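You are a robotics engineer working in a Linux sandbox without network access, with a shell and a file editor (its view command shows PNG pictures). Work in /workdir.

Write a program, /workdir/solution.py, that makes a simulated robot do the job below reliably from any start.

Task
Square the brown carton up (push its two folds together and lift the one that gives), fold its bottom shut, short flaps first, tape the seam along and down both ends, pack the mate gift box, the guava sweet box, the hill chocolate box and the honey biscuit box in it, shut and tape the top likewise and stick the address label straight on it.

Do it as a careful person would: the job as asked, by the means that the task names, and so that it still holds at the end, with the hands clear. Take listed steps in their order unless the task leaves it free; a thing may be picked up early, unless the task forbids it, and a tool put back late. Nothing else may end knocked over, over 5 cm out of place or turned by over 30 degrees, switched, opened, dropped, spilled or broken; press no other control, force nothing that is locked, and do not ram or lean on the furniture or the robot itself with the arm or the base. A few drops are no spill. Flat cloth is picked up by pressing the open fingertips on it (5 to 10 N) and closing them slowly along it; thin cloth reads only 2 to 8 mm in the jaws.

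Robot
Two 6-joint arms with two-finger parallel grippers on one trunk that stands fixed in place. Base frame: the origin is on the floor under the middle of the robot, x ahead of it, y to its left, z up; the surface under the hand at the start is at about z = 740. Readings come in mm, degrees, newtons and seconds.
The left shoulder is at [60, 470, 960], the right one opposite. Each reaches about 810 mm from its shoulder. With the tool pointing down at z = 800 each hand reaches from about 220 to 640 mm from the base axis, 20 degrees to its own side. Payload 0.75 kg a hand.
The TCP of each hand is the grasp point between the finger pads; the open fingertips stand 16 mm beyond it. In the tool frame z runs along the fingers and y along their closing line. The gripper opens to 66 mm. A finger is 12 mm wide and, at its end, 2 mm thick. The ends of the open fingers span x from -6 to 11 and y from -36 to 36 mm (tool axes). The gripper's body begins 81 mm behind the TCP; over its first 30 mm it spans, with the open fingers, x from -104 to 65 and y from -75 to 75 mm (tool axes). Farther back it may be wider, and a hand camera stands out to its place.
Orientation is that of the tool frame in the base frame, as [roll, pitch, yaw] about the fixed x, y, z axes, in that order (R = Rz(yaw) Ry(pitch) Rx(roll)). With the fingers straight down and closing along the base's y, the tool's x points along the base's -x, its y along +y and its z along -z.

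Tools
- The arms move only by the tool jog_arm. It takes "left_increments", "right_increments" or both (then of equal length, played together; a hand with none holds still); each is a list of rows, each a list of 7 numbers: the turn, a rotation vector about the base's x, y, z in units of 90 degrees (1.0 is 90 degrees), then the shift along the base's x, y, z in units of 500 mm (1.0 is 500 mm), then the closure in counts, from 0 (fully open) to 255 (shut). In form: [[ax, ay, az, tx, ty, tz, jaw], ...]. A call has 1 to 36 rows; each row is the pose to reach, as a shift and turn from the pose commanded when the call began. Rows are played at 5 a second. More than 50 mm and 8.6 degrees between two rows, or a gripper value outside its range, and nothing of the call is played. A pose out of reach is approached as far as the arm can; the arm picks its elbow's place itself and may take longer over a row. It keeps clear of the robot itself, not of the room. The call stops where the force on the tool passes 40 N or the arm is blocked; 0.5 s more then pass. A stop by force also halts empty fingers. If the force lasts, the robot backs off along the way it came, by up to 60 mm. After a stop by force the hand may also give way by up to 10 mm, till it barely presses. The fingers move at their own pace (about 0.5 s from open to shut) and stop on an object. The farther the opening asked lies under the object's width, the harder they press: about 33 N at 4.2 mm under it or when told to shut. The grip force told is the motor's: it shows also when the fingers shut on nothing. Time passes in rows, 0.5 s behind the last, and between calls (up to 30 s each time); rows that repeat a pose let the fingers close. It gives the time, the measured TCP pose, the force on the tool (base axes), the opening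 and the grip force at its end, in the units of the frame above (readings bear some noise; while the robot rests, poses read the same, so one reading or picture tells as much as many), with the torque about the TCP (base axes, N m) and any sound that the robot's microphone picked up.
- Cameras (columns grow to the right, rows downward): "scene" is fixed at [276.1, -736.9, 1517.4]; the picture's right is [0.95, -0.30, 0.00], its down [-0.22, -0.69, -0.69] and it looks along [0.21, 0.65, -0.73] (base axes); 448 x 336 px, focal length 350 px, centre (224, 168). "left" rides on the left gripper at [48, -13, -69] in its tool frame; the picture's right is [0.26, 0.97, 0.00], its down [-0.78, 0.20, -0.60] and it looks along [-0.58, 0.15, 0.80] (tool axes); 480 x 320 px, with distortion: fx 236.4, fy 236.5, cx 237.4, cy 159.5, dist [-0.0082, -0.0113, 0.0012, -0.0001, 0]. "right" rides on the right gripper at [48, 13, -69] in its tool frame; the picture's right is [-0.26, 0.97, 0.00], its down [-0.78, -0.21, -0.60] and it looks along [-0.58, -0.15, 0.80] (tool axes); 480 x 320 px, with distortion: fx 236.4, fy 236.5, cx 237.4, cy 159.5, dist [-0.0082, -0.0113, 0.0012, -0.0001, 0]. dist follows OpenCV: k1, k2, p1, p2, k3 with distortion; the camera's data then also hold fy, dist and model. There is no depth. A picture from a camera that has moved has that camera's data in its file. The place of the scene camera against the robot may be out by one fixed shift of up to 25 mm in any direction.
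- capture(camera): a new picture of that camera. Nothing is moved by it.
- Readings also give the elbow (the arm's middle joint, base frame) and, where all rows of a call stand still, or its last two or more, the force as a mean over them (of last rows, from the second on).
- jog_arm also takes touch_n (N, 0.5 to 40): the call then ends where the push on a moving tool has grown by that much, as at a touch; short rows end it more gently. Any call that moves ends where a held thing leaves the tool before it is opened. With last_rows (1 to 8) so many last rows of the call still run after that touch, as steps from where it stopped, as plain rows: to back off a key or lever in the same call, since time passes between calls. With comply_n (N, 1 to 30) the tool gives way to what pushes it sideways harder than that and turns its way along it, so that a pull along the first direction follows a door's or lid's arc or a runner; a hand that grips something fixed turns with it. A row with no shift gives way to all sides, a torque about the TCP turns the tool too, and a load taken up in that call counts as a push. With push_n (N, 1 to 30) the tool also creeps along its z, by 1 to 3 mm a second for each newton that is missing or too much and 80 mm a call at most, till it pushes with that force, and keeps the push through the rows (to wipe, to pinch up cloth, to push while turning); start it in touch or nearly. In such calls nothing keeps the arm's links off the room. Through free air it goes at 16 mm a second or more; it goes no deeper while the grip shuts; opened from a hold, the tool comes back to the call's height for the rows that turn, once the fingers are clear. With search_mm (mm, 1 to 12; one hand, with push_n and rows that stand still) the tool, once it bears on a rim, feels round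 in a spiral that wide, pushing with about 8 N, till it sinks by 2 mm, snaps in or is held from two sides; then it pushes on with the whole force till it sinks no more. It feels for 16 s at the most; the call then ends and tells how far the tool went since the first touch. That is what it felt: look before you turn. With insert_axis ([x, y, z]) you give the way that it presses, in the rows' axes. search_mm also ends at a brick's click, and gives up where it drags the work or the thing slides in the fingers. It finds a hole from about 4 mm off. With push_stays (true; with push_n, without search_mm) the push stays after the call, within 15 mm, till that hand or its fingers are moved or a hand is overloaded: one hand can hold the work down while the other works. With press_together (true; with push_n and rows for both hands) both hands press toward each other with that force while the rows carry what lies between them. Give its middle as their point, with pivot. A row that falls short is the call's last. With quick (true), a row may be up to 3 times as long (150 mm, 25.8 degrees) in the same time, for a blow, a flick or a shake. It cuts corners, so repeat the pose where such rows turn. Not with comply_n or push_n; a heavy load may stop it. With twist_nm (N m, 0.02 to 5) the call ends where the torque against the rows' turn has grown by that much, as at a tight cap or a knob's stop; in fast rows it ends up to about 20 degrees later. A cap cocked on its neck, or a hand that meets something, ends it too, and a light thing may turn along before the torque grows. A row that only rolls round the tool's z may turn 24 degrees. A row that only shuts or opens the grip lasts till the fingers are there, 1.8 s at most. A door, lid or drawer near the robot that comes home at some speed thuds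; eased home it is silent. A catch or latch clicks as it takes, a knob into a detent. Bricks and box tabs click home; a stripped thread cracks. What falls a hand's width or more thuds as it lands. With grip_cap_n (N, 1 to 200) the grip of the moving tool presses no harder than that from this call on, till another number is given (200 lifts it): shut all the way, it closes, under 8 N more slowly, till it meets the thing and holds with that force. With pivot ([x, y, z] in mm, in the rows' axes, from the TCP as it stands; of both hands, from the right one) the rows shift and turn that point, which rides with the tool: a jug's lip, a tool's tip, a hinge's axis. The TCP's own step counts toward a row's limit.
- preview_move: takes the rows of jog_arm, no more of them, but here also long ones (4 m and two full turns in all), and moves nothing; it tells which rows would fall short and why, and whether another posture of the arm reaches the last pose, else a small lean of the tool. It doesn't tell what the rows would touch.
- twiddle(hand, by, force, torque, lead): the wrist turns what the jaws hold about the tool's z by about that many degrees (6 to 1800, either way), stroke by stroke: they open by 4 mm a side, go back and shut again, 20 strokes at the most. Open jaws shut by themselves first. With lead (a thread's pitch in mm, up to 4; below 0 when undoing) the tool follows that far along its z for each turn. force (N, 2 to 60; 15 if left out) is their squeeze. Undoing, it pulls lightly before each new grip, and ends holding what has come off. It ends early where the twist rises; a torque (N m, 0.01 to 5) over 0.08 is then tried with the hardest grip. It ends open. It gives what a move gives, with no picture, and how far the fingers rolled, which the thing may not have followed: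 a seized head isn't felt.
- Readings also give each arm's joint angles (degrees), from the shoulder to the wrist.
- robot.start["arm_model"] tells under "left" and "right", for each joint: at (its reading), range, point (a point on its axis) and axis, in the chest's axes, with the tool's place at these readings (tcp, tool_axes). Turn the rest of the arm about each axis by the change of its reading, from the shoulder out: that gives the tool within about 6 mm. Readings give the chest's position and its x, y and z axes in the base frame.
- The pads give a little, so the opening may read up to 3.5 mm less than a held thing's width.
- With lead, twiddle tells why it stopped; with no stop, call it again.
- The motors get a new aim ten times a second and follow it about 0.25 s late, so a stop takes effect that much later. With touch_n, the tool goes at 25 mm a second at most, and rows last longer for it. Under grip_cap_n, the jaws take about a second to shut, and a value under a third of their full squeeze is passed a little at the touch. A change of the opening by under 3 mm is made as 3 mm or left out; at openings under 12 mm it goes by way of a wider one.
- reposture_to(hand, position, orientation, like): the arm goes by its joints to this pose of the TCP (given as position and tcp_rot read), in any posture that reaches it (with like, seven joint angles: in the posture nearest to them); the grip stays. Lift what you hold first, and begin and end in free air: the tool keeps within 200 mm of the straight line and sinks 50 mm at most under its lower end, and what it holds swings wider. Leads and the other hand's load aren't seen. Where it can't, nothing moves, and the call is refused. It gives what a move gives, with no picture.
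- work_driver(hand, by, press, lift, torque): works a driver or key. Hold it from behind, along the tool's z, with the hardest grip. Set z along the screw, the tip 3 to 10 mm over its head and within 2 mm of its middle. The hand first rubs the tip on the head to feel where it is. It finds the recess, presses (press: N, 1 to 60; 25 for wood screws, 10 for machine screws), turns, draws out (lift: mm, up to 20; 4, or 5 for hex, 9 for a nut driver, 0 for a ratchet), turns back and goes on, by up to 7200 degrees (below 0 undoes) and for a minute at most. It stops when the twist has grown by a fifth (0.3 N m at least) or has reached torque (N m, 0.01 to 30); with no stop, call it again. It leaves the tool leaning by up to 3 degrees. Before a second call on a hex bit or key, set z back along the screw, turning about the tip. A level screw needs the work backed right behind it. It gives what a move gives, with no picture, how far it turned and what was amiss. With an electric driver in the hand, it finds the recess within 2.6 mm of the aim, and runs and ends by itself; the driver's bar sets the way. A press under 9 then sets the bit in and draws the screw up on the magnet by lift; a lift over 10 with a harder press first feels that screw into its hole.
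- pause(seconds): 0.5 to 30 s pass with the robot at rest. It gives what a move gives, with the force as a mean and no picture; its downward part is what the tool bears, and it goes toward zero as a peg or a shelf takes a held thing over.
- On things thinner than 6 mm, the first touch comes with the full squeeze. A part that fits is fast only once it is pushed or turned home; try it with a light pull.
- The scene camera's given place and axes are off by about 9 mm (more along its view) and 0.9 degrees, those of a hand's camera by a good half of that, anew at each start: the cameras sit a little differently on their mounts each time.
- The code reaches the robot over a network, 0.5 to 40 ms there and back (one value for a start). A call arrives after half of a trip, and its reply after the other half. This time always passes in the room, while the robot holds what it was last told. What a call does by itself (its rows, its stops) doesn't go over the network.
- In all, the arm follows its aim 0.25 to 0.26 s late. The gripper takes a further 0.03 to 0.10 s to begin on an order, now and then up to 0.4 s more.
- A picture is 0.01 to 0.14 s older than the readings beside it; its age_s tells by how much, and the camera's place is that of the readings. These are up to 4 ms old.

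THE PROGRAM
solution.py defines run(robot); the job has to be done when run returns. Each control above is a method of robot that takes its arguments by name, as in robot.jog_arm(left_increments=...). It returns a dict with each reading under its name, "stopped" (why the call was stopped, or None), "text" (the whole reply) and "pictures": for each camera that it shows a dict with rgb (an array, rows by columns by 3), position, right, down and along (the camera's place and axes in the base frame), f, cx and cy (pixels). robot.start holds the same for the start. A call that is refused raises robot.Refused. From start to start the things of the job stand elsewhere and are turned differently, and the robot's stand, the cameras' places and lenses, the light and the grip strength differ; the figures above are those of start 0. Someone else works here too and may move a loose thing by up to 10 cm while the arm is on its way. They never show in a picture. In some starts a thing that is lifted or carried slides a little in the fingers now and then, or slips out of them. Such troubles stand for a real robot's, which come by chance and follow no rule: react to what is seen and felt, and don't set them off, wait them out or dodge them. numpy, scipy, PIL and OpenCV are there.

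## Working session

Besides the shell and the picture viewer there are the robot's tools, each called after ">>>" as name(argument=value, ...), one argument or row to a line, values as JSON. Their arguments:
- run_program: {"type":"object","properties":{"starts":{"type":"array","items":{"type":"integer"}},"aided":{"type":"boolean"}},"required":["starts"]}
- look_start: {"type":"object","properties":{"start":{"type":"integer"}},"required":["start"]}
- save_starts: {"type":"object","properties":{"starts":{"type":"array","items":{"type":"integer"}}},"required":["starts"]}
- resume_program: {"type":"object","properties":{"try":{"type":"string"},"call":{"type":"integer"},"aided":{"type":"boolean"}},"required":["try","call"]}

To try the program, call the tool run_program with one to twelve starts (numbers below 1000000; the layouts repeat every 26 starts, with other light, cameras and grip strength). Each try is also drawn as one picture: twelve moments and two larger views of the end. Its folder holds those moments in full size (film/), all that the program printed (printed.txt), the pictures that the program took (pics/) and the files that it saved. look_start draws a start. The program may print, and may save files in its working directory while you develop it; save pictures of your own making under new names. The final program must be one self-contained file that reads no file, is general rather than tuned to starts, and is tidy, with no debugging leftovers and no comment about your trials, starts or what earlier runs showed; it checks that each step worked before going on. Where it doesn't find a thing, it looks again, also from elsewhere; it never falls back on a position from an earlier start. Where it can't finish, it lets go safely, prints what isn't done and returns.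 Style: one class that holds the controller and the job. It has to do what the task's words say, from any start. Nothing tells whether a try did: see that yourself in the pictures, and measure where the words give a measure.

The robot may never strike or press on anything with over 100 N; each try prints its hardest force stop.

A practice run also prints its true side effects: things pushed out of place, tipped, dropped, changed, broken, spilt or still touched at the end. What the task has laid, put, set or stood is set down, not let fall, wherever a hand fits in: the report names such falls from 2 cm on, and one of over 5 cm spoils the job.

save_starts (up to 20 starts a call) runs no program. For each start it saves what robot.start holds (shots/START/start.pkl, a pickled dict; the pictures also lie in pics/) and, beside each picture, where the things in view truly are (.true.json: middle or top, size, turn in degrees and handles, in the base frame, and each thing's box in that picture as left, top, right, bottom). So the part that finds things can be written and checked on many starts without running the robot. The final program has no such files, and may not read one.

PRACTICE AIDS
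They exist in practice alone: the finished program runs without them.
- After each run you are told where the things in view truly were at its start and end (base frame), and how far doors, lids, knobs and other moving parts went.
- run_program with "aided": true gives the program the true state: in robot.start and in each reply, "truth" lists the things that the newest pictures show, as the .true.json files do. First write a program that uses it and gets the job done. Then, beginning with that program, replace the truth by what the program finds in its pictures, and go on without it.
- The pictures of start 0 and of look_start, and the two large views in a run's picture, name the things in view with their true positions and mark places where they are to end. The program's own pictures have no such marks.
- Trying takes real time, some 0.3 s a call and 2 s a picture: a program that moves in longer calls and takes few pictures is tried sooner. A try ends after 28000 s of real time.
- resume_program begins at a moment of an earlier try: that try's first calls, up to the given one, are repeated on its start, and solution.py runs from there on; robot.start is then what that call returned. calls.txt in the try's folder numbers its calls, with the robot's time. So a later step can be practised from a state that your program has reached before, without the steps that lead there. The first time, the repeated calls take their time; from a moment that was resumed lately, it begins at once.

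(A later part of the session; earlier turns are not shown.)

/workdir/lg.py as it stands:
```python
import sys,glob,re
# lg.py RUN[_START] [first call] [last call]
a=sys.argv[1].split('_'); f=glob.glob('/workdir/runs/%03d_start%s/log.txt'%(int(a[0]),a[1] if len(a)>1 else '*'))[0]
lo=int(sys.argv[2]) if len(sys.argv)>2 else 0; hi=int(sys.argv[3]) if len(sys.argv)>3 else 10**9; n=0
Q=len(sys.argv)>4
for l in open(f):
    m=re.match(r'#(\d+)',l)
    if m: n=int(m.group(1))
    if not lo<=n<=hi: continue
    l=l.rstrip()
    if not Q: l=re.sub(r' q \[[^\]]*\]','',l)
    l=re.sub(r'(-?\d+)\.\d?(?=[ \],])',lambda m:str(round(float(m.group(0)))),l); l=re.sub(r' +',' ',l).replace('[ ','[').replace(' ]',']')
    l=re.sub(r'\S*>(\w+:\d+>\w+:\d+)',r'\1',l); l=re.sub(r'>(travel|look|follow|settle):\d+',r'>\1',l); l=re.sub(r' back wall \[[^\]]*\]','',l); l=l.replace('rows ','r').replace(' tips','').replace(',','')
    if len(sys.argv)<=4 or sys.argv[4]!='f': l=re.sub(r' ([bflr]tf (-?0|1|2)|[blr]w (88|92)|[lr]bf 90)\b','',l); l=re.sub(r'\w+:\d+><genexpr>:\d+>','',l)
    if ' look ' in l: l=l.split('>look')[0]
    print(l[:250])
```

```bash
cd /workdir; cat > sq.sh <<'E'
python3 lg.py $1 $2 $3 | sed 's/ mate \[.*//; s/ \(guava\|hill\|honey\) \[.*//; s/ \(bbf\|lbf\|fbf\|rbf\|bw\|rw\) -\?[0-9]*//g; s/stopped in row \([0-9]*\) (\([a-z]*\) hand): the force on the tool passed its limit at \([0-9]*\) N.*/STOP r\1 \2 \3/; s/square_up:[0-9]*>//; s/place_flat:[0-9]*>//' | grep -v 'seek_box\|look left\|look right\|overview' | awk '/^ T /{if($0==last)next; last=$0} {print}' | cut -c1-${4:-190}
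E
sh sq.sh 090_2 52 100; echo; sh sq.sh 090_11 33 75
```

```text
#52 t60 park:927 r3 | l [344 316 818] lag [1 -1 2] F [0 0 -4] w 65.6
== step 2 square the carton up: call 52 sim 60 wall 284
 T lw 2
 fit see_flat:969>find_card:960 [292 -103 -58 0] -> [299 -105 -58 -1] sd [1 1 0 1] agree 0.98
#56 t65 drag_flat:1005>travel r8 | l [318 -142 821] lag [4 0 1] F [-5 12 1] w 0 | r [470 -374 820] lag [-2 -2 2] F [1 0 3] w 0.0
 T front [363 -205 742] -58 0 lw 2
#57 t67 drag_flat:1006 r7 | l [316 -145 751] lag [1 14 -32] F [-9 19 24] w 0 | r [469 -376 756] lag [-8 -1 -18] F [-11 -5 35] w 0.0
 T front [364 -209 742] -56 0 lw 2
#58 t70 drag_flat:1008 r12 | l [386 -68 752] lag [11 38 -46] F [-1 -10 17] w 0 | r [400 -339 757] lag [-16 6 -13] F [8 -4 10] w 0.0
 T front [395 -155 742] -85 0 lw 2
#59 t71 drag_flat:1010 r4 | l [385 -67 798] lag [1 0 4] F [0 0 -3] w 0 | r [398 -340 804] lag [2 1 3] F [-1 0 -4] w 0.0
 T front [395 -145 742] -87 0 lw 2
 fit see_flat:969>find_card:960 [395 -31 -90 0] -> [389 -27 -87 -2] sd [1 1 0 2] agree 0.98
#63 t76 pinch_folds:1035>travel r7 | l [386 -10 812] lag [2 0 3] F [1 0 2] w 0 | r [410 -419 826] lag [-1 1 -2] F [1 0 2] w 66.0
 fit see_flat:969>find_card:960 [389 -27 -87 0] -> [390 -26 -87 1] sd [3 1 0 1] agree 0.88
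#66 t78 pinch_folds:1040 r6 | l [388 -13 742] lag [1 3 -6] F [-6 8 10] w 0 | r [410 -419 750] lag [0 2 -6] F [-9 -1 24] w 64.8
#67 t79 pinch_folds:1043 r1 | l [389 -14 742] lag [0 4 -4] F [0 -1 0] w 0 | r [409 -420 753] lag [1 2 1] F [5 0 -4] w 66.0
#68 t80 pinch_folds:1044>settle r1 | r [408 -417 753] lag [1 -1 1] F [4 0 -4] w 66.0
#69 t80 pinch_folds:1044>settle r1 | r [409 -416 754] lag [0 -1 0] F [0 1 -3] w 66.0
#70 t82 pinch_folds:1046 r5 | r [411 -388 753] lag [-3 14 0] F [-3 -9 -2] w 66.0
 T front [398 -129 742] -88 0 lw 2
#71 t83 pinch_folds:1046 r2 | r [414 -384 754] lag [-7 20 0] F [-4 -12 0] w 66.0
 T front [401 -126 742] -88 0 lw 2
#72 t85 raise_fold:1062>swing_wall:1055 r9 | r [420 -374 831] lag [-9 25 1] F [0 -13 -3] w 66.0
 T front [404 -122 765] -87 11 lw 2
#73 t86 raise_fold:1064>swing_wall:1055 r4 | r [424 -370 832] lag [-13 36 0] F [-5 -19 3] w 66.0
 T front [408 -119 765] -87 11 lw 2
#74 t88 raise_fold:1064>swing_wall:1055 r3 | r [426 -369 830] lag [-16 45 1] F [-5 -23 4] w 66.0
 T front [408 -118 765] -87 11 lw 2
#75 t89 raise_fold:1064>swing_wall:1055 r3 | r [430 -366 831] lag [-19 51 1] F [-3 -25 5] w 66.0
 T front [411 -115 765] -87 11 lw 2
#76 t90 raise_fold:1064>swing_wall:1055 r3 | r [431 -367 831] lag [0 0 0] F [-1 -1 0] w 66 ['stopped in row 3 (right hand): the arm was blocked; the commanded pose is now the measured one']
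 T front [412 -115 765] -87 11 lw 2
#77 t93 raise_fold:1073>swing_wall:1055 r12 | r [414 -427 837] lag [1 -2 3] F [-1 1 -4] w 66.0
 T front [396 -131 742] -86 0 lw 2
#78 t94 raise_fold:1074 r3 | l [385 21 805] lag [2 -1 3] F [5 -6 -4] w 0.0
 T front [386 -107 742] -86 0 lw 2
 T front [386 -107 742] -86 0
 fit see_flat:969>find_card:960 [358 6 -83 0] -> [378 13 -86 -2] sd [1 0 0 2] agree 0.95
#82 t98 take_box:869>travel r5 | l [330 189 865] lag [0 -2 -4] F [0 0 2] w 65.6
#84 t100 park:923>take_box:880 r3 | l [329 168 795] lag [0 -2 -3] F [-4 4 2] w 65.6
 T front [386 -107 742] -86 0 lw 2
#85 t100 take_box:881>settle r1 | l [330 166 792] lag [-2 0 0] F [-3 5 2] w 65.6
#86 t101 park:923>take_box:882 r3 | l [329 166 756] lag [0 0 0] F [2 0 2] w 65.6
#87 t102 park:923>take_box:884 r1 | l [329 166 755] lag [0 0 1] F [2 -1 3] w 53.2
#88 t104 park:924>travel r3 | l [299 169 816] lag [1 -4 0] F [6 -5 -5] w 53.2
#89 t105 park:925 r4 | l [300 168 760] lag [0 -2 -6] F [0 3 11] w 53.2
#90 t107 park:926>put_box:904 r1 | l [300 168 760] lag [0 -3 -6] F [1 0 0] w 66.0
#91 t108 park:927 r3 | l [299 168 819] lag [1 -3 -3] F [0 1 -4] w 66.0
 T front [386 -107 742] -86 0
 fit see_flat:969>find_card:960 [370 13 -86 0] -> [379 13 -86 -2] sd [1 0 0 2] agree 0.97
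#95 t112 pinch_folds:1035>travel r6 | l [376 28 818] lag [2 1 -3] F [1 0 2] w 0 | r [402 -377 824] lag [1 -1 -1] F [2 1 2] w 66.0
 T front [386 -107 742] -86 0 lw 2
 fit see_flat:969>find_card:960 [379 13 -86 0] -> [380 12 -87 0] sd [3 1 0 1] agree 0.93
#98 t114 pinch_folds:1040 r6 | l [376 27 742] lag [4 1 -6] F [-5 4 7] w 0 | r [403 -379 751] lag [0 0 -6] F [-5 -2 18] w 65.2
#99 t115 pinch_folds:1043 r1 | l [376 27 742] lag [4 1 -4] F [0 -1 -1] w 0 | r [402 -379 754] lag [2 0 0] F [4 1 -5] w 66.0
#100 t116 pinch_folds:1044>settle r1 | r [404 -379 756] lag [-1 0 -2] F [-5 0 1] w 66.0

#33 t35 park:927 r3 | l [343 393 820] lag [2 -3 2] F [-2 2 -4] w 66.0
== step 2 square the carton up: call 33 sim 35 wall 157
 T front [420 -115 742] -90 0
 fit see_flat:969>find_card:960 [421 4 -90 0] -> [422 4 -90 -2] sd [1 0 0 2] agree 0.90
#37 t40 drag_flat:1005>travel r7 | l [424 -39 818] lag [-2 -2 4] F [-8 14 0] w 0 | r [423 -317 820] lag [1 2 2] F [0 0 2] w 0.0
 T front [420 -115 742] -90 0 lw 2
#38 t42 drag_flat:1006 r7 | l [419 -35 754] lag [0 0 0] F [0 0 1] w 0 | r [418 -319 755] lag [0 0 0] F [0 0 2] w 0 ['STOP r7 left 40
#39 t43 drag_flat:1008 r7 | l [420 -37 754] lag [0 0 0] F [5 -6 2] w 0 | r [418 -320 756] lag [0 0 0] F [-4 -3 2] w 0 ['STOP r5 left 40
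 T front [420 -117 742] -90 0 lw 2
#40 t44 drag_flat:1010 r2 | l [419 -35 800] lag [0 -1 4] F [-1 0 -4] w 0 | r [418 -320 802] lag [0 0 4] F [-1 0 -4] w 0.0
 T front [420 -117 742] -90 0
 fit see_flat:969>find_card:960 [419 1 -90 0] -> [422 3 -90 -1] sd [1 0 0 2] agree 0.90
#44 t49 drag_flat:1005>travel r7 | l [420 -41 821] lag [3 -2 1] F [-8 14 1] w 0 | r [427 -315 822] lag [-2 -2 0] F [2 0 3] w 0.0
 T front [420 -117 742] -90 0 lw 2
#45 t51 drag_flat:1006 r7 | l [418 -37 754] lag [0 0 0] F [5 -8 1] w 0 | r [420 -318 755] lag [0 0 0] F [0 0 1] w 0 ['STOP r7 right 51
 T front [422 -118 742] -90 0 lw 2
#46 t52 drag_flat:1008 r7 | l [418 -40 754] lag [0 0 0] F [-1 1 0] w 0 | r [419 -319 756] lag [0 0 0] F [-4 -2 2] w 0 ['STOP r5 left 43
 T front [421 -121 742] -91 0 lw 2
#47 t53 drag_flat:1010 r2 | l [416 -38 798] lag [2 -2 6] F [0 1 -5] w 0 | r [420 -319 802] lag [-2 -1 4] F [0 0 -4] w 0.0
 T front [421 -121 742] -91 0
 fit see_flat:969>find_card:960 [419 -7 -90 0] -> [424 -1 -90 -2] sd [1 0 0 2] agree 0.88
#51 t58 drag_flat:1005>travel r7 | l [422 -43 823] lag [2 -3 -1] F [-7 11 1] w 0 | r [424 -321 822] lag [-1 0 0] F [1 0 2] w 0.0
 T front [421 -121 742] -91 0 lw 2
#52 t60 drag_flat:1006 r7 | l [420 -42 755] lag [0 0 0] F [2 -4 0] w 0 | r [417 -325 755] lag [0 0 0] F [0 0 0] w 0 ['STOP r7 left 40
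 T front [423 -123 742] -91 0 lw 2
#53 t62 drag_flat:1008 r7 | l [413 -50 754] lag [-43 0 -44] F [12 -5 18] w 0 | r [398 -334 755] lag [-20 -8 -17] F [10 6 15] w 0.0
 T front [414 -132 742] -93 0 lw 2
#54 t64 drag_flat:1010 r4 | l [412 -46 797] lag [1 -4 7] F [-1 1 -3] w 0 | r [395 -336 800] lag [2 2 4] F [0 1 -4] w 0.0
 T front [403 -131 742] -91 0 lw 2
 T front [403 -131 742] -91 0
 fit see_flat:969>find_card:960 [403 -15 -90 0] -> [407 -11 -91 -2] sd [1 0 0 2] agree 0.94
#58 t68 pinch_folds:1035>travel r7 | l [406 8 814] lag [1 -3 2] F [0 0 2] w 0 | r [402 -402 822] lag [1 -1 1] F [-3 1 0] w 65.6
 T front [403 -131 742] -91 0 lw 2
 fit see_flat:969>find_card:960 [399 -11 -91 0] -> [407 -12 -92 4] sd [2 1 0 1] agree 0.89
#61 t70 pinch_folds:1040 r6 | l [407 3 744] lag [1 0 -8] F [-7 11 13] w 0 | r [397 -405 749] lag [-1 1 -4] F [-4 -1 21] w 65.0
#62 t71 pinch_folds:1043 r1 | l [407 3 744] lag [1 0 -4] F [4 -3 -3] w 0 | r [395 -406 750] lag [1 1 2] F [2 0 -5] w 65.6
#63 t72 pinch_folds:1044>settle r1 | r [396 -405 752] lag [0 1 0] F [0 0 -4] w 65.6
#64 t73 pinch_folds:1046 r5 | r [403 -372 754] lag [-6 12 -2] F [-4 -8 2] w 66.0
 T front [408 -111 744] -91 1 lw 2
#65 t74 pinch_folds:1046 r1 | r [405 -372 753] lag [-8 21 -1] F [-6 -13 5] w 66.0
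 T front [408 -110 743] -91 1 lw 2
#66 t76 raise_fold:1062>swing_wall:1055 r9 | r [415 -362 831] lag [-9 26 0] F [-1 -15 -2] w 66.0
 T front [412 -107 767] -90 10 lw 2
#67 t78 raise_fold:1064>swing_wall:1055 r4 | r [419 -361 830] lag [-13 39 1] F [-6 -20 3] w 66.1
 T front [413 -105 766] -90 10 lw 2
#68 t79 raise_fold:1064>swing_wall:1055 r3 | r [423 -359 830] lag [-16 48 1] F [-5 -26 6] w 66.1
 T front [415 -103 766] -89 10 lw 2
#69 t80 raise_fold:1064>swing_wall:1055 r3 | r [427 -357 830] lag [0 0 0] F [3 0 0] w 66 ['stopped in row 3 (right hand): the arm was blocked (hand on something outside); the commanded pose 
 T front [417 -101 766] -89 10 lw 2
#70 t83 raise_fold:1073>swing_wall:1055 r12 | r [401 -415 838] lag [2 -2 1] F [0 0 -5] w 65.6
 T front [413 -114 746] -89 2 lw 2
#71 t84 raise_fold:1074 r3 | l [409 34 806] lag [0 -1 4] F [6 -5 -4] w 0.0
 T front [413 -114 742] -89 0 lw 2
 T front [413 -114 742] -89 0
 fit see_flat:969>find_card:960 [423 4 -92 0] -> [412 5 -88 -2] sd [1 0 0 2] agree 0.91
#75 t89 drag_flat:1005>travel r7 | l [418 -36 826] lag [-5 -4 -4] F [-7 12 0] w 0 | r [422 -318 823] lag [0 3 -1] F [0 -1 2] w 0.0
 T front [413 -114 742] -89 0 lw 2
```

```bash
cd /workdir; ls; wc -l src/*.py; cat src/a_head.py src/b_move.py
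```

```text
__pycache__
build.sh
calib.py
calib2.py
calib3.py
calres.pkl
calres2.pkl
cam.py
colst.py
colst2.py
crop.py
dev.py
devrun.py
dry.py
ed.py
fric.py
fric2.py
fric3.py
grip_view.py
job.py
kin.py
lg.py
mall.sh
mock.py
mont.py
off.py
ovl.py
pics
runs
sag.py
sag2.py
shots
solution.py
sq.sh
src
src_088
start0
stiff.py
stiff2.py
t1.py
t2.py
t_cal.py
tr.py
view
vis.py
vv.py
vw.py
  287 src/a_head.py
  230 src/b_move.py
  160 src/c_see.py
  265 src/d_start.py
  196 src/e_open.py
   96 src/f_flaps.py
  136 src/g_tape.py
   84 src/h_pack.py
   70 src/i_label.py
   38 src/z_tail.py
 1562 total
"""Makes up, packs, tapes and labels a carton with two arms.

Lengths are in mm and angles in degrees. A pose is (TCP position, tool axes, opening).
The carton's own axes are `along` its seam, toward the robot, and `across` it, toward the left.
"""
import contextlib
import itertools
import re
from types import SimpleNamespace

import cv2
import numpy as np
from scipy.spatial.transform import Rotation

X, Y, Z = np.eye(3)
HANDS = LEFT, RIGHT = 'left', 'right'
SIDE = {LEFT: -1, RIGHT: 1}

# The robot.
SHOULDER = {LEFT: np.array([60.0, 470, 960]), RIGHT: np.array([60.0, -470, 960])}
UPPER_ARM, ELBOW_CRANK, FOREARM, WRIST, REACH = 305.9, 11.31, 300.0, 199.7, 590.0
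JOINT_LOW = np.array([-175, -104, 33, -175, -105, -175])
JOINT_HIGH = np.array([175, 70, 178, 175, 126, 175])
OPEN, FINGERTIP = 66.0, 16.0
STICTION = np.array([.2, .15, .4, .12, .12, .2])
GIVE = np.array([.7, .43, .27, .7, .4, 2.4])  # degrees per N m
# Spread of an arm's faults: joint zeros, place of the arm, place and turn of its camera.
FAULT_SPREAD = np.array([1, .4, .4, 3, 1.5, 3, 3, 3, 3, 3.5, 3.5, 3.5, .5, .5, .5])
EDGE_NOISE, CELL = 2.0, 4

# The things.
TABLE, TABLE_EDGE = 740.0, 225.0
HALF_LENGTH, HALF_WIDTH, WALL, FLAP = 122.0, 87.0, 101.0, 86.0
BOXES = {'mate gift box': ('green', (105, 55, 40)), 'guava sweet box': ('red', (90, 54, 34)),
         'hill chocolate box': ('purple', (100, 48, 26)), 'honey biscuit box': ('yellow', (85, 55, 40))}
LABEL, LABEL_HEIGHT = (114, 76), 75
HANDLE, HUB, ROLLER = np.array([-52, -17, 0.0]), np.array([37, 10.5, 0]), np.array([141.5, -50.5, 0])
# Where the TCP holds the gun, and the tool's axes in the gun's once it has sagged in the jaws.
GUN_GRIP, GUN_SAG = np.array([-56, -17, -2.0]), Rotation.from_euler('xy', (180, -51), degrees=True).as_matrix()
GUN_HULL = np.array([(x, y, z) for x, y in ((153, -58), (60, -48), (-153, -28), (-153, -6), (-5, 45), (37, 63), (80, 45)) for z in (-29, 29)])
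# Where both arms reach the carton well, as (x, y, yaw of `across`).
BOTTOM_SPOT, TURN_SPOT, PACK_SPOT, TOP_SPOT = (372, -90, 67), (312, -85, 85), (360, -25, 85), (392, -90, 67)
# For each box: its place along the seam, the tool's lean toward the robot, and where along the box it is held.
STACKS = {'mate gift box': (-52, 30, 0), 'hill chocolate box': (-52, 30, 0),
          'guava sweet box': (60, -3, -18), 'honey biscuit box': (60, -3, -18)}
# Colours as log(red / green) and log(blue / green), less those of the table.
TINTS = [('table', 0, 0), ('table', .07, -.09), ('table', -.05, .07), ('grey', .17, .22), ('grey', .1, .36),
         ('green', -.27, -.2), ('red', 1.1, .27), ('red', .75, .27), ('purple', .48, .68),
         ('yellow', .3, -.5), ('yellow', .5, -.7), ('card', .38, -.06), ('card', .53, -.2),
         ('orange', .8, -.15), ('orange', .8, -.55)]


def vec(*parts):
    return np.array(parts, float)


def norm(v):
    return float(np.linalg.norm(v))


def unit(v):
    return v / (norm(v) + 1e-12)


def wrap(angle, period=360):
    return (angle + period / 2) % period - period / 2


def sin(angle):
    return np.sin(np.radians(angle))


def cos(angle):
    return np.cos(np.radians(angle))


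def heading(yaw):
    return vec(cos(yaw), sin(yaw), 0)


def yaw_of(v):
    return np.degrees(np.arctan2(v[1], v[0]))


def turn(rotation_vector):
    return cv2.Rodrigues(np.radians(rotation_vector))[0]


def turn_of(matrix):
    return Rotation.from_matrix(matrix).as_rotvec(degrees=True)


def axes(z, x):
    """Tool axes with the fingers along z and the camera's side toward x."""
    z = unit(z)
    y = unit(np.cross(z, x))
    return np.column_stack([np.cross(y, z), y, z])


def leaning(camera_side, *leans):
    """Axes of a tool that points down and leans by each (direction, angle)."""
    return axes(-Z - sum(way * sin(angle) / cos(angle) for way, angle in leans), camera_side)


def tips_at(point, tool, opening, side=0):
    """The pose with the fingertips' middle (or, by `side`, one fingertip) at a point."""
    return point - tool @ vec(0, side * opening / 2, FINGERTIP), tool, opening


def shifted(pose, shift=0, opening=None):
    return pose[0] + shift, pose[1], pose[2] if opening is None else opening


def backed(pose, distance, opening=None):
    return shifted(pose, -distance * pose[1][:, 2], opening)


def raised(pose):
    return shifted(backed(pose, 25), 35 * Z)


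def between(a, b, share):
    return a[0] + (b[0] - a[0]) * share, turn(turn_of(b[1] @ a[1].T) * share) @ a[1], b[2]


def steps(a, b, step, swing):
    return max(norm(b[0] - a[0]) / step, norm(turn_of(b[1] @ a[1].T)) / swing)


def watching(hand, eye, target, roll=0, opening=OPEN):
    """The pose from which a hand's camera sees a target just clear of the fingertips."""
    tool = axes(target - eye, (SHOULDER[hand] - eye) * (1, 1, 0) - 400 * Z) @ turn(Z * roll) @ turn(Y * 22)
    return eye - tool @ vec(48, 13 * SIDE[hand], -69), tool, opening


def forward(hand, q):
    """TCP, tool axes and elbow at these joint angles."""
    side = SIDE[hand]
    upper = turn(Z * side * q[0]) @ turn(Y * (q[1] + ELBOW_CRANK))
    lower = upper @ turn(Y * (q[2] - ELBOW_CRANK))
    tool = lower @ turn(Z * side * q[3]) @ turn(Y * q[4]) @ turn(Z * side * q[5])
    elbow = SHOULDER[hand] + upper[:, 2] * UPPER_ARM
    return elbow + lower[:, 2] * FOREARM + tool[:, 2] * WRIST, tool, elbow


def inverse(hand, pose, flipped=False):
    """Joint angles for a pose; the arm is stretched toward one that is out of reach."""
    side = SIDE[hand]
    wrist = pose[0] - pose[1][:, 2] * WRIST - SHOULDER[hand]
    bend = np.degrees(np.arccos(np.clip((wrist @ wrist - UPPER_ARM ** 2 - FOREARM ** 2)
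                                        / (2 * UPPER_ARM * FOREARM), -1, 1)))
    lean = yaw_of((wrist[2], norm(wrist[:2]))) - yaw_of((UPPER_ARM + FOREARM * cos(bend), FOREARM * sin(bend)))
    m = (turn(Z * yaw_of(wrist)) @ turn(Y * (lean + bend))).T @ pose[1]
    roll, pitch, spin = yaw_of(m[:, 2]), np.degrees(np.arccos(np.clip(m[2, 2], -1, 1))), yaw_of((-m[2, 0], m[2, 1]))
    if flipped:
        roll, pitch, spin = wrap(roll + 180), -pitch, wrap(spin + 180)
    return vec(side * yaw_of(wrist), lean - ELBOW_CRANK, bend + ELBOW_CRANK, side * roll, pitch, side * spin)


def nudged(hand, pose, q, change):
    """A pose after a small change of its joint angles `q`."""
    (a, a_tool, _), (b, b_tool, _) = forward(hand, q), forward(hand, q + change)
    return pose[0] + b - a, b_tool @ a_tool.T @ pose[1], pose[2]


def sag(q):
    """How far the joints give under the arm's own weight."""
    return vec(0, sin(q[1] + ELBOW_CRANK) + .43 * sin(q[1] + q[2]), .62 * sin(q[1] + q[2]), 0, 0, 0)


def pressing(hand, pose, force):
    """The pose to aim at so that the soft joints put a force on the fingertips at a pose."""
    q = inverse(hand, pose)
    tips = np.array([backed(nudged(hand, pose, q, d), -FINGERTIP)[0] for d in np.eye(6)]) - backed(pose, -FINGERTIP)[0]
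    return nudged(hand, pose, q, GIVE * np.degrees(tips @ force) / 1000)


def leeway(hand, pose, flipped=False):
    """Degrees between a pose and the nearest joint limit; below zero it is out of reach."""
    q = inverse(hand, pose, flipped)
    spare = REACH - norm(pose[0] - pose[1][:, 2] * WRIST - SHOULDER[hand])
    return min((q - JOINT_LOW).min(), (JOINT_HIGH - q).min(), spare / 2)


def hull(opening):
    """Points on the outside of the gripper, in tool axes."""
    points = [(x * (6 + .4 * min(d, 57)), y * (opening / 2 + 2 + .5 * min(d, 57)), d)
              for d in (0, 15, 30, 52, 75) for x in (-1, 1) for y in (-1, 1)]
    points += itertools.product((-22, 22), (-75, -38, 0, 38, 75), (92, 121))
    points += itertools.product((-122, -85, -50), (-25, 25), (109, 156))
    points += itertools.product((42, 65), (-22, 22), (83, 110))
    points += itertools.product((-30, 30), (-30, 30), (160, 200, 240))
    return np.array(points) * (1, 1, -1) + Z * FINGERTIP


def block(foot, yaw, size):
    """An upright block as (middle, axes, half size)."""
    return vec(*foot) + Z * size[2] / 2, turn(Z * yaw), vec(*size) / 2


def clearance(points, blocks):
    """Least distance from points to blocks, negative inside."""
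    return min((np.abs((points - middle) @ frame) - half).max(1).min() for middle, frame, half in blocks)


def quad(corner, a, b):
    return np.array([corner, corner + a, corner + a + b, corner + b])


def plate(middle, a, b):
    return quad(middle - a / 2 - b / 2, a, b)


def faces(middle, frame, half):
    """The top and the sides of a block."""
    a, b, c = (frame * half).T
    return np.array([plate(middle + c, 2 * a, 2 * b)] + [plate(middle + s * u, 2 * v, 2 * c)
                                                         for u, v in ((a, b), (b, a)) for s in (-1, 1)])


def flat_shape(x, y, yaw, gape=0):
    """The flat carton, by the middle of its left fold, the way to the right one, and how far its sheets gape."""
    fold, u, w = vec(x, y, TABLE), heading(yaw), heading(yaw + 90)
    sheets = (2, 170, 267, 10.5, 0, 1), (170, 410, 275, 13, 1, 0), (2, 240, 274, 3, 0, 0), (240, 410, 267, 6, 0, 1)
    return np.array([quad(fold + u * a + Z * (z + up * gape) - w * width / 2, u * (b - a) + Z * rise * gape, w * width)
                     for a, b, width, z, up, rise in sheets])


def tube_shape(x, y, yaw, angle):
    """The opened carton on its side, given like the flat one, with the angle at its right foot."""
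    u, w = heading(yaw), heading(yaw + 90)
    foot, floor, wall = vec(x, y, TABLE + 2), u * 2 * HALF_LENGTH, (u * cos(angle) + Z * sin(angle)) * 2 * HALF_WIDTH
    return np.array([plate(foot + floor / 2 + k * (wall + 2 * Z), floor, w * 275) for k in (0, 1)]
                    + [plate(foot + wall / 2 + k * floor + (4 * k - 2) * u, wall, w * 267) for k in (0, 1)])


def carton_shape(rim, x, y, yaw, shear, near, far, back, front):
    """The standing carton, with its flaps folded in by the four angles."""
    a, b, quads = heading(yaw + 90) * (HALF_LENGTH + 1.5), heading(yaw + shear) * (HALF_WIDTH + 1.5), []
    quads.append(plate(vec(x, y, TABLE), 2 * a, 2 * b))
    for out, side, top, angle in (a, b, rim - 4, near), (-a, b, rim - 4, far), (b, a, rim, back), (-b, a, rim, front):
        inward = unit(np.cross(np.cross(out, side), side))
        quads.append(quad(vec(x, y, TABLE) + out - side, 2 * side, Z * (top - TABLE)))
        width = side - 3 * unit(side)
        quads.append(quad(vec(x, y, top) + out - width, 2 * width, FLAP * (Z * cos(angle) + inward * sin(angle))))
    return np.array(quads)


def gun_shape(origin, frame):
    """The red parts of the tape gun: its handle and the hub of the roll."""
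    rim = [HUB + 36 * heading(a) + 27 * Z for a in range(0, 360, 20)]
    hub = [[HUB + 27 * Z, rim[k - 2], rim[k - 1], rim[k]] for k in range(0, 18, 2)]
    return np.vstack([faces(vec(-93, -17, 0), np.eye(3), vec(60, 11, 15)), hub]) @ frame.T + origin


def label_shape(x, y, z, yaw, droop):
    """The label by the middle of its held end; the farther from there, the more steeply it hangs."""
    pieces = [LABEL[0] / 4 * (heading(yaw) * cos(droop * share) - Z * sin(droop * share)) for share in (0, .6, .9, 1)]
    return np.array([plate(vec(x, y, z) + end - piece / 2, piece, LABEL[1] * heading(yaw + 90))
                     for piece, end in zip(pieces, np.cumsum(pieces, 0))])


def outline(quads, shape):
    """Points on the outline of quads in a picture, as (face, edge, share of it, outward normal)."""
    sides = np.roll(quads, -1, 1) - quads
    length = np.linalg.norm(sides, axis=2)
    counts = np.clip(length // 5, 1, 60).astype(int).ravel()
    face, edge = np.divmod(np.repeat(np.arange(len(counts)), counts), 4)
    share = np.concatenate([(np.arange(n) + .5) / n for n in counts])
    point = quads[face, edge] + share[:, None] * sides[face, edge]
    normal = sides[face, edge][:, ::-1] * (1, -1) / (length[face, edge, None] + 1e-9)

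    def covered(p):
        offset = p[:, None, None] - quads
        cross = sides[..., 0] * offset[..., 1] - sides[..., 1] * offset[..., 0]
        return ((cross > 0).all(2) | (cross < 0).all(2)).any(1)

    ahead, behind = covered(point + .4 * normal), covered(point - .4 * normal)
    keep = (ahead != behind) & (point > 5).all(1) & (point < vec(shape[1], shape[0]) - 6).all(1)
    return face[keep], edge[keep], share[keep], (normal * np.where(ahead, -1, 1)[:, None])[keep]


def sample(image, pixels):
    pixels = pixels.astype(np.float32)
    return cv2.remap(image, pixels[..., 0], pixels[..., 1], cv2.INTER_LINEAR)


class CartonJob:
    """The controller and the job. A step that cannot be done raises RuntimeError."""

    def __init__(self, robot):
        self.robot, self.now = robot, robot.start
        self.fault = {h: np.zeros(15) for h in HANDS}
        self.goal, self.lead, self.aim, self.command, self.drift = {}, {}, {}, {}, {}
        for hand in HANDS:
            self.take_up(hand, self.unsagged(hand))
        self.load = {h: np.zeros((0, 3)) for h in HANDS}
        self.table_tint = {h: vec(-.18, -.22) for h in HANDS}
        self.cells = np.stack(np.broadcast_arrays(*np.mgrid[140:800:CELL, -820:520:CELL], TABLE), -1)
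        self.obstacles = {'table': block((400, 0, TABLE - 100), 0, (2000, 3000, 100)),
                          'stand': block((0, 0, 0), 0, (380, 1300, 833))}
        self.floor = self.tabletop = self.keep_free = self.flat = self.tube = self.carton = self.gun = self.gun_home = self.label = None
        self.boxes, self.packed, self.heard, self.unsure, self.owed = {}, [], '', set(), {}

    # Moving

    def joints(self, hand):
        return np.delete(self.now[hand + '_joint angles'], 2)

    def read(self, hand):
        """The pose that the motors tell."""
        tool = Rotation.from_euler('xyz', self.now[hand + '_tcp_rot'], degrees=True).as_matrix()
        return vec(*self.now[hand + '_position']), tool, self.now[hand + '_grip_width']

    def unsagged(self, hand):
        """The command that would hold the hand where it is."""
        return nudged(hand, self.read(hand), self.joints(hand), -sag(self.joints(hand)))

    def flipped(self, hand):
        return self.joints(hand)[4] < 0

    def corrected(self, hand, pose, sign, flipped=None):
        """Turns a motor pose into the true one (sign 1), or a true one into the motors' (sign -1)."""
        fault = sign * self.fault[hand]
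        q = inverse(hand, pose, self.flipped(hand) if flipped is None else flipped)
        return shifted(nudged(hand, pose, q, fault[:6]), fault[6:9])

    def pose(self, hand):
        return self.corrected(hand, self.read(hand), 1)

    def tips(self, hand, side=0):
        position, tool, opening = self.pose(hand)
        return position + tool @ vec(0, side * opening / 2, FINGERTIP)

    def lag(self, hand):
        return self.goal[hand][0] - self.pose(hand)[0]

    def force(self, hand):
        return vec(*self.now.get(hand + '_mean force', self.now[hand + '_force']))

    def holds(self, hand, width, play=5):
        return abs(self.read(hand)[2] + 1 - width) < play

    def take_up(self, hand, command):
        """Starts afresh from the pose that the robot holds as its command."""
        q = inverse(hand, command, self.flipped(hand))
        self.command[hand], self.aim[hand] = command, nudged(hand, command, q, sag(q))
        self.goal[hand], self.drift[hand] = self.corrected(hand, self.aim[hand], 1), (q + sag(q), np.zeros(6))
        self.drop_lead(hand)

    def commanded(self, hand, aim):
        """The pose to command so that the joints, which sag and stick, come to a motor pose."""
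        q, (last, drift) = inverse(hand, aim, self.flipped(hand)), self.drift[hand]
        drift = np.clip(drift + (q - last) / .15, -1, 1)
        self.aim[hand], self.drift[hand] = aim, (q, drift)
        return nudged(hand, aim, q, (STICTION + vec(0, sag(q)[1] / 2, 0, 0, 0, 0)) * drift - sag(q))

    def send(self, rows, **options):
        """Plays rows of motor poses. Returns why it stopped: None, 'touch', 'slip' or 'jam'."""
        pace = 3 if 'quick' in options else 1
        queue = [{h: self.commanded(h, r[min(k, len(r) - 1)]) for h, r in rows.items()} for k in range(max(map(len, rows.values())))]
        while queue:
            part, done, queue, self.owed = [self.command], [], [self.owed | row for row in queue], {}
            for k, row in enumerate(queue):
                count = 1 + int(max(steps(part[-1][h], row[h], 49 * pace, 8.4 * pace) for h in row))
                part, done = part + [{h: between(part[-1][h], row[h], (n + 1) / count) for h in row} for n in range(count)], done + [k] * count
            increments = {h + '_increments': [np.r_[turn_of(r[h][1] @ part[0][h][1].T) / 90, (r[h][0] - part[0][h][0]) / 500,
                                                    np.clip(255 * (1 - r[h][2] / OPEN), 0, 255)].tolist()
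                                              for r in part[1:37]] for h in queue[0]}
            self.now = self.robot.jog_arm(**increments, **options)
            self.heard += ' '.join(re.findall('heard:.*', self.now['text']))
            why = self.now['stopped']
            if not why:
                self.command = self.command | part[:37][-1]
                queue = queue[done[36]:] if len(done) > 36 else []
                continue
            number = re.search(r'row (\d+)', why)
            k = int(np.clip(int(number.group(1)) if number else 1, 1, len(done)))
            self.owed = {h: queue[0].get(h, self.command[h]) for h in HANDS if h not in rows}
            self.command = self.command | part[k]
            for hand in HANDS:
                self.command[hand] = shifted(self.unsagged(hand), 0, self.command[hand][2])
                self.unsure.add(hand)
            if 'held thing' in why and not any(len(self.load[h]) for h in HANDS):
                queue = queue[done[k - 1] + 1:] or queue[-1:]
                continue
            for hand in rows:
                self.take_up(hand, self.command[hand])
            return 'touch' if 'as was asked' in why else 'slip' if 'held thing' in why else 'jam'
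        return None

    def move(self, ways, step=30, swing=7, hold=0, **options):
        """Takes the hands in straight lines, and together, through their lists of poses."""
        rows, last = {h: [] for h in ways}, dict(self.aim)
        for poses in zip(*ways.values()):
            aims = {h: self.corrected(h, (p[0] + self.lead[h][0], self.lead[h][1] @ p[1], p[2]), -1)
                    for h, p in zip(ways, poses)}
            count = max(1, int(np.ceil(max(steps(last[h], aims[h], step, swing) for h in ways))))
            for h in ways:
                rows[h] += [between(last[h], aims[h], (k + 1) / count) for k in range(count)]
            last = aims
        self.goal.update({h: way[-1] for h, way in ways.items()})
        return self.send({h: r + r[-1:] * hold for h, r in rows.items()}, **options)

    def go(self, hand, *poses, **options):
        return self.move({hand: poses}, **options)

    def grip(self, hands, opening, **options):
        self.goal.update({h: shifted(self.goal[h], 0, opening) for h in hands})
        return self.send({h: [shifted(self.aim[h], 0, opening)] for h in hands}, **options)

    def correct_lead(self, hand, gain=1.0, limit=45):
        shift, twist = self.lead[hand]
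        shift = shift + gain * self.lag(hand)
        miss = turn_of(self.goal[hand][1] @ self.pose(hand)[1].T)
        self.lead[hand] = unit(shift) * min(norm(shift), limit), turn(miss * (gain == 1)) @ twist

    def settle(self, hands, tolerance=2.5, tries=2):
        """Makes up for the soft joints until the hands stand at their goals."""
        for _ in range(tries):
            if max(norm(self.lag(h)) for h in hands) < tolerance:
                return
            for h in hands:
                self.correct_lead(h)
            self.move({h: [self.goal[h]] for h in hands})

    def follow(self, ways, gain=.6, limit=30):
        """Leads the hands through poses against a load, pose by pose. Returns whether they got through."""
        for poses in zip(*ways.values()):
            stop = self.move({h: [p] for h, p in zip(ways, poses)}, step=12)
            if stop == 'jam' or max(norm(self.force(h)) for h in ways) > limit:
                return False
            for h in ways:
                self.correct_lead(h, gain)
        return True

    def drop_lead(self, *hands):
        self.lead.update({h: (np.zeros(3), np.eye(3)) for h in hands})

    def body(self, hand, pose):
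        """Points on the gripper, its load and the underside of the forearm."""
        forearm = np.linspace(pose[0] - pose[1][:, 2] * WRIST, forward(hand, inverse(hand, pose))[2], 5) - 30 * Z
        return np.vstack([np.vstack([hull(pose[2]), self.load[hand]]) @ pose[1].T + pose[0], forearm])

    def blocks(self, *without):
        return [b for name, b in self.obstacles.items() if name not in without]

    def route(self, hand, start, end, opening, blocks):
        """Joint angles along a free way between two sets of them, lifted as little as needed."""
        def lifted(q, angle):
            up = forward(hand, q - vec(0, angle, 0, 0, 0, 0))
            pose = up[0] + (forward(hand, q)[1] - up[1])[:, 2] * WRIST, forward(hand, q)[1]
            return np.clip(inverse(hand, pose, q[4] < 0), JOINT_LOW, JOINT_HIGH)

        best = None
        for rise, fall in (0, 0), (10, 0), (0, 10), (10, 10), (20, 8), (8, 20), (20, 20), (32, 15), (15, 32), (35, 35):
            knots = [start] + [lifted(q, a) for q, a in ((start, rise), (end, fall)) if a] + [end]
            way = np.vstack([start] + [np.linspace(a, b, 2 + int(np.abs(b - a).max() / 3))[1:]
                                       for a, b in zip(knots, knots[1:])])
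            poses = [(*forward(hand, q)[:2], opening) for q in way]
            gaps = np.array([clearance(self.body(hand, p), blocks) for p in poses])
            gone = np.cumsum([0] + [norm(a[0] - b[0]) for a, b in zip(poses, poses[1:])])
            spare = (gaps - np.minimum(22, np.minimum(gaps[0] + gone / 8, gaps[-1] + (gone[-1] - gone) / 8))).min()
            if best is None or spare > best[0] + 2:
                best = spare, way
            if spare > -4:
                break
        return best[1]

    def travel(self, ways, step=75, swing=16, hold=1):
        """Takes the hands quickly by their joints through lists of poses, round what is in the way."""
        rows = {}
        for hand, way in ways.items():
            blocks, flipped = self.blocks(), self.flipped(hand)
            for other in set(HANDS) - set(ways):
                position, tool, _ = self.pose(other)
                blocks.append((position + tool @ vec(-20, 0, -140), tool, vec(95, 70, 70)))
            last, poses, q = self.aim[hand], [], inverse(hand, self.aim[hand], flipped)
            for pose in way:
                if leeway(hand, pose, flipped) < -8:
                    raise RuntimeError(f'the {hand} hand does not reach {pose[0].round()}')
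                route = self.route(hand, q, inverse(hand, self.corrected(hand, pose, -1), flipped), pose[2], blocks)
                fine = [(*forward(hand, a + (b - a) * k / 3)[:2], pose[2]) for a, b in zip(route, route[1:]) for k in (1, 2, 3)]
                for this, following in zip(fine, fine[1:] + [None]):
                    if following is None or steps(last, following, step, swing) > 1:
                        poses.append(last := this)
                q = route[-1]
            rows[hand] = poses + poses[-1:] * hold
            self.goal[hand] = way[-1]
        self.drop_lead(*ways)
        stop = self.send(rows, quick=True)
        if stop == 'jam':
            raise RuntimeError('an arm was stopped on its way')
        for hand in self.unsure & set(ways) if hold and not stop else ():
            (position, tool, opening), aim, read = self.command[hand], self.aim[hand], self.read(hand)
            self.command[hand] = position + read[0] - aim[0], read[1] @ aim[1].T @ tool, opening
            self.unsure.remove(hand)
        return stop

    def repose(self, hand, pose, flipped):
        """Goes to a pose in free air, with the wrist bent the other way if need be."""
        if flipped == self.flipped(hand):
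            self.travel({hand: [pose]})
            return
        aim = shifted(self.corrected(hand, pose, -1, flipped), 0, self.aim[hand][2])
        self.now = self.robot.reposture_to(
            hand=hand, position=aim[0].tolist(), like=np.insert(inverse(hand, aim, flipped), 2, 0).tolist(),
            orientation=Rotation.from_matrix(aim[1]).as_euler('xyz', degrees=True).tolist())
        if self.now['stopped']:
            raise RuntimeError('an arm was stopped on its way')
        self.take_up(hand, aim)
        self.unsure.discard(hand)
        self.owed.pop(hand, None)

    def resting(self, hand):
        return watching(hand, vec(300, -SIDE[hand] * 330 - 70, 1180), vec(345, -90, 845))
```

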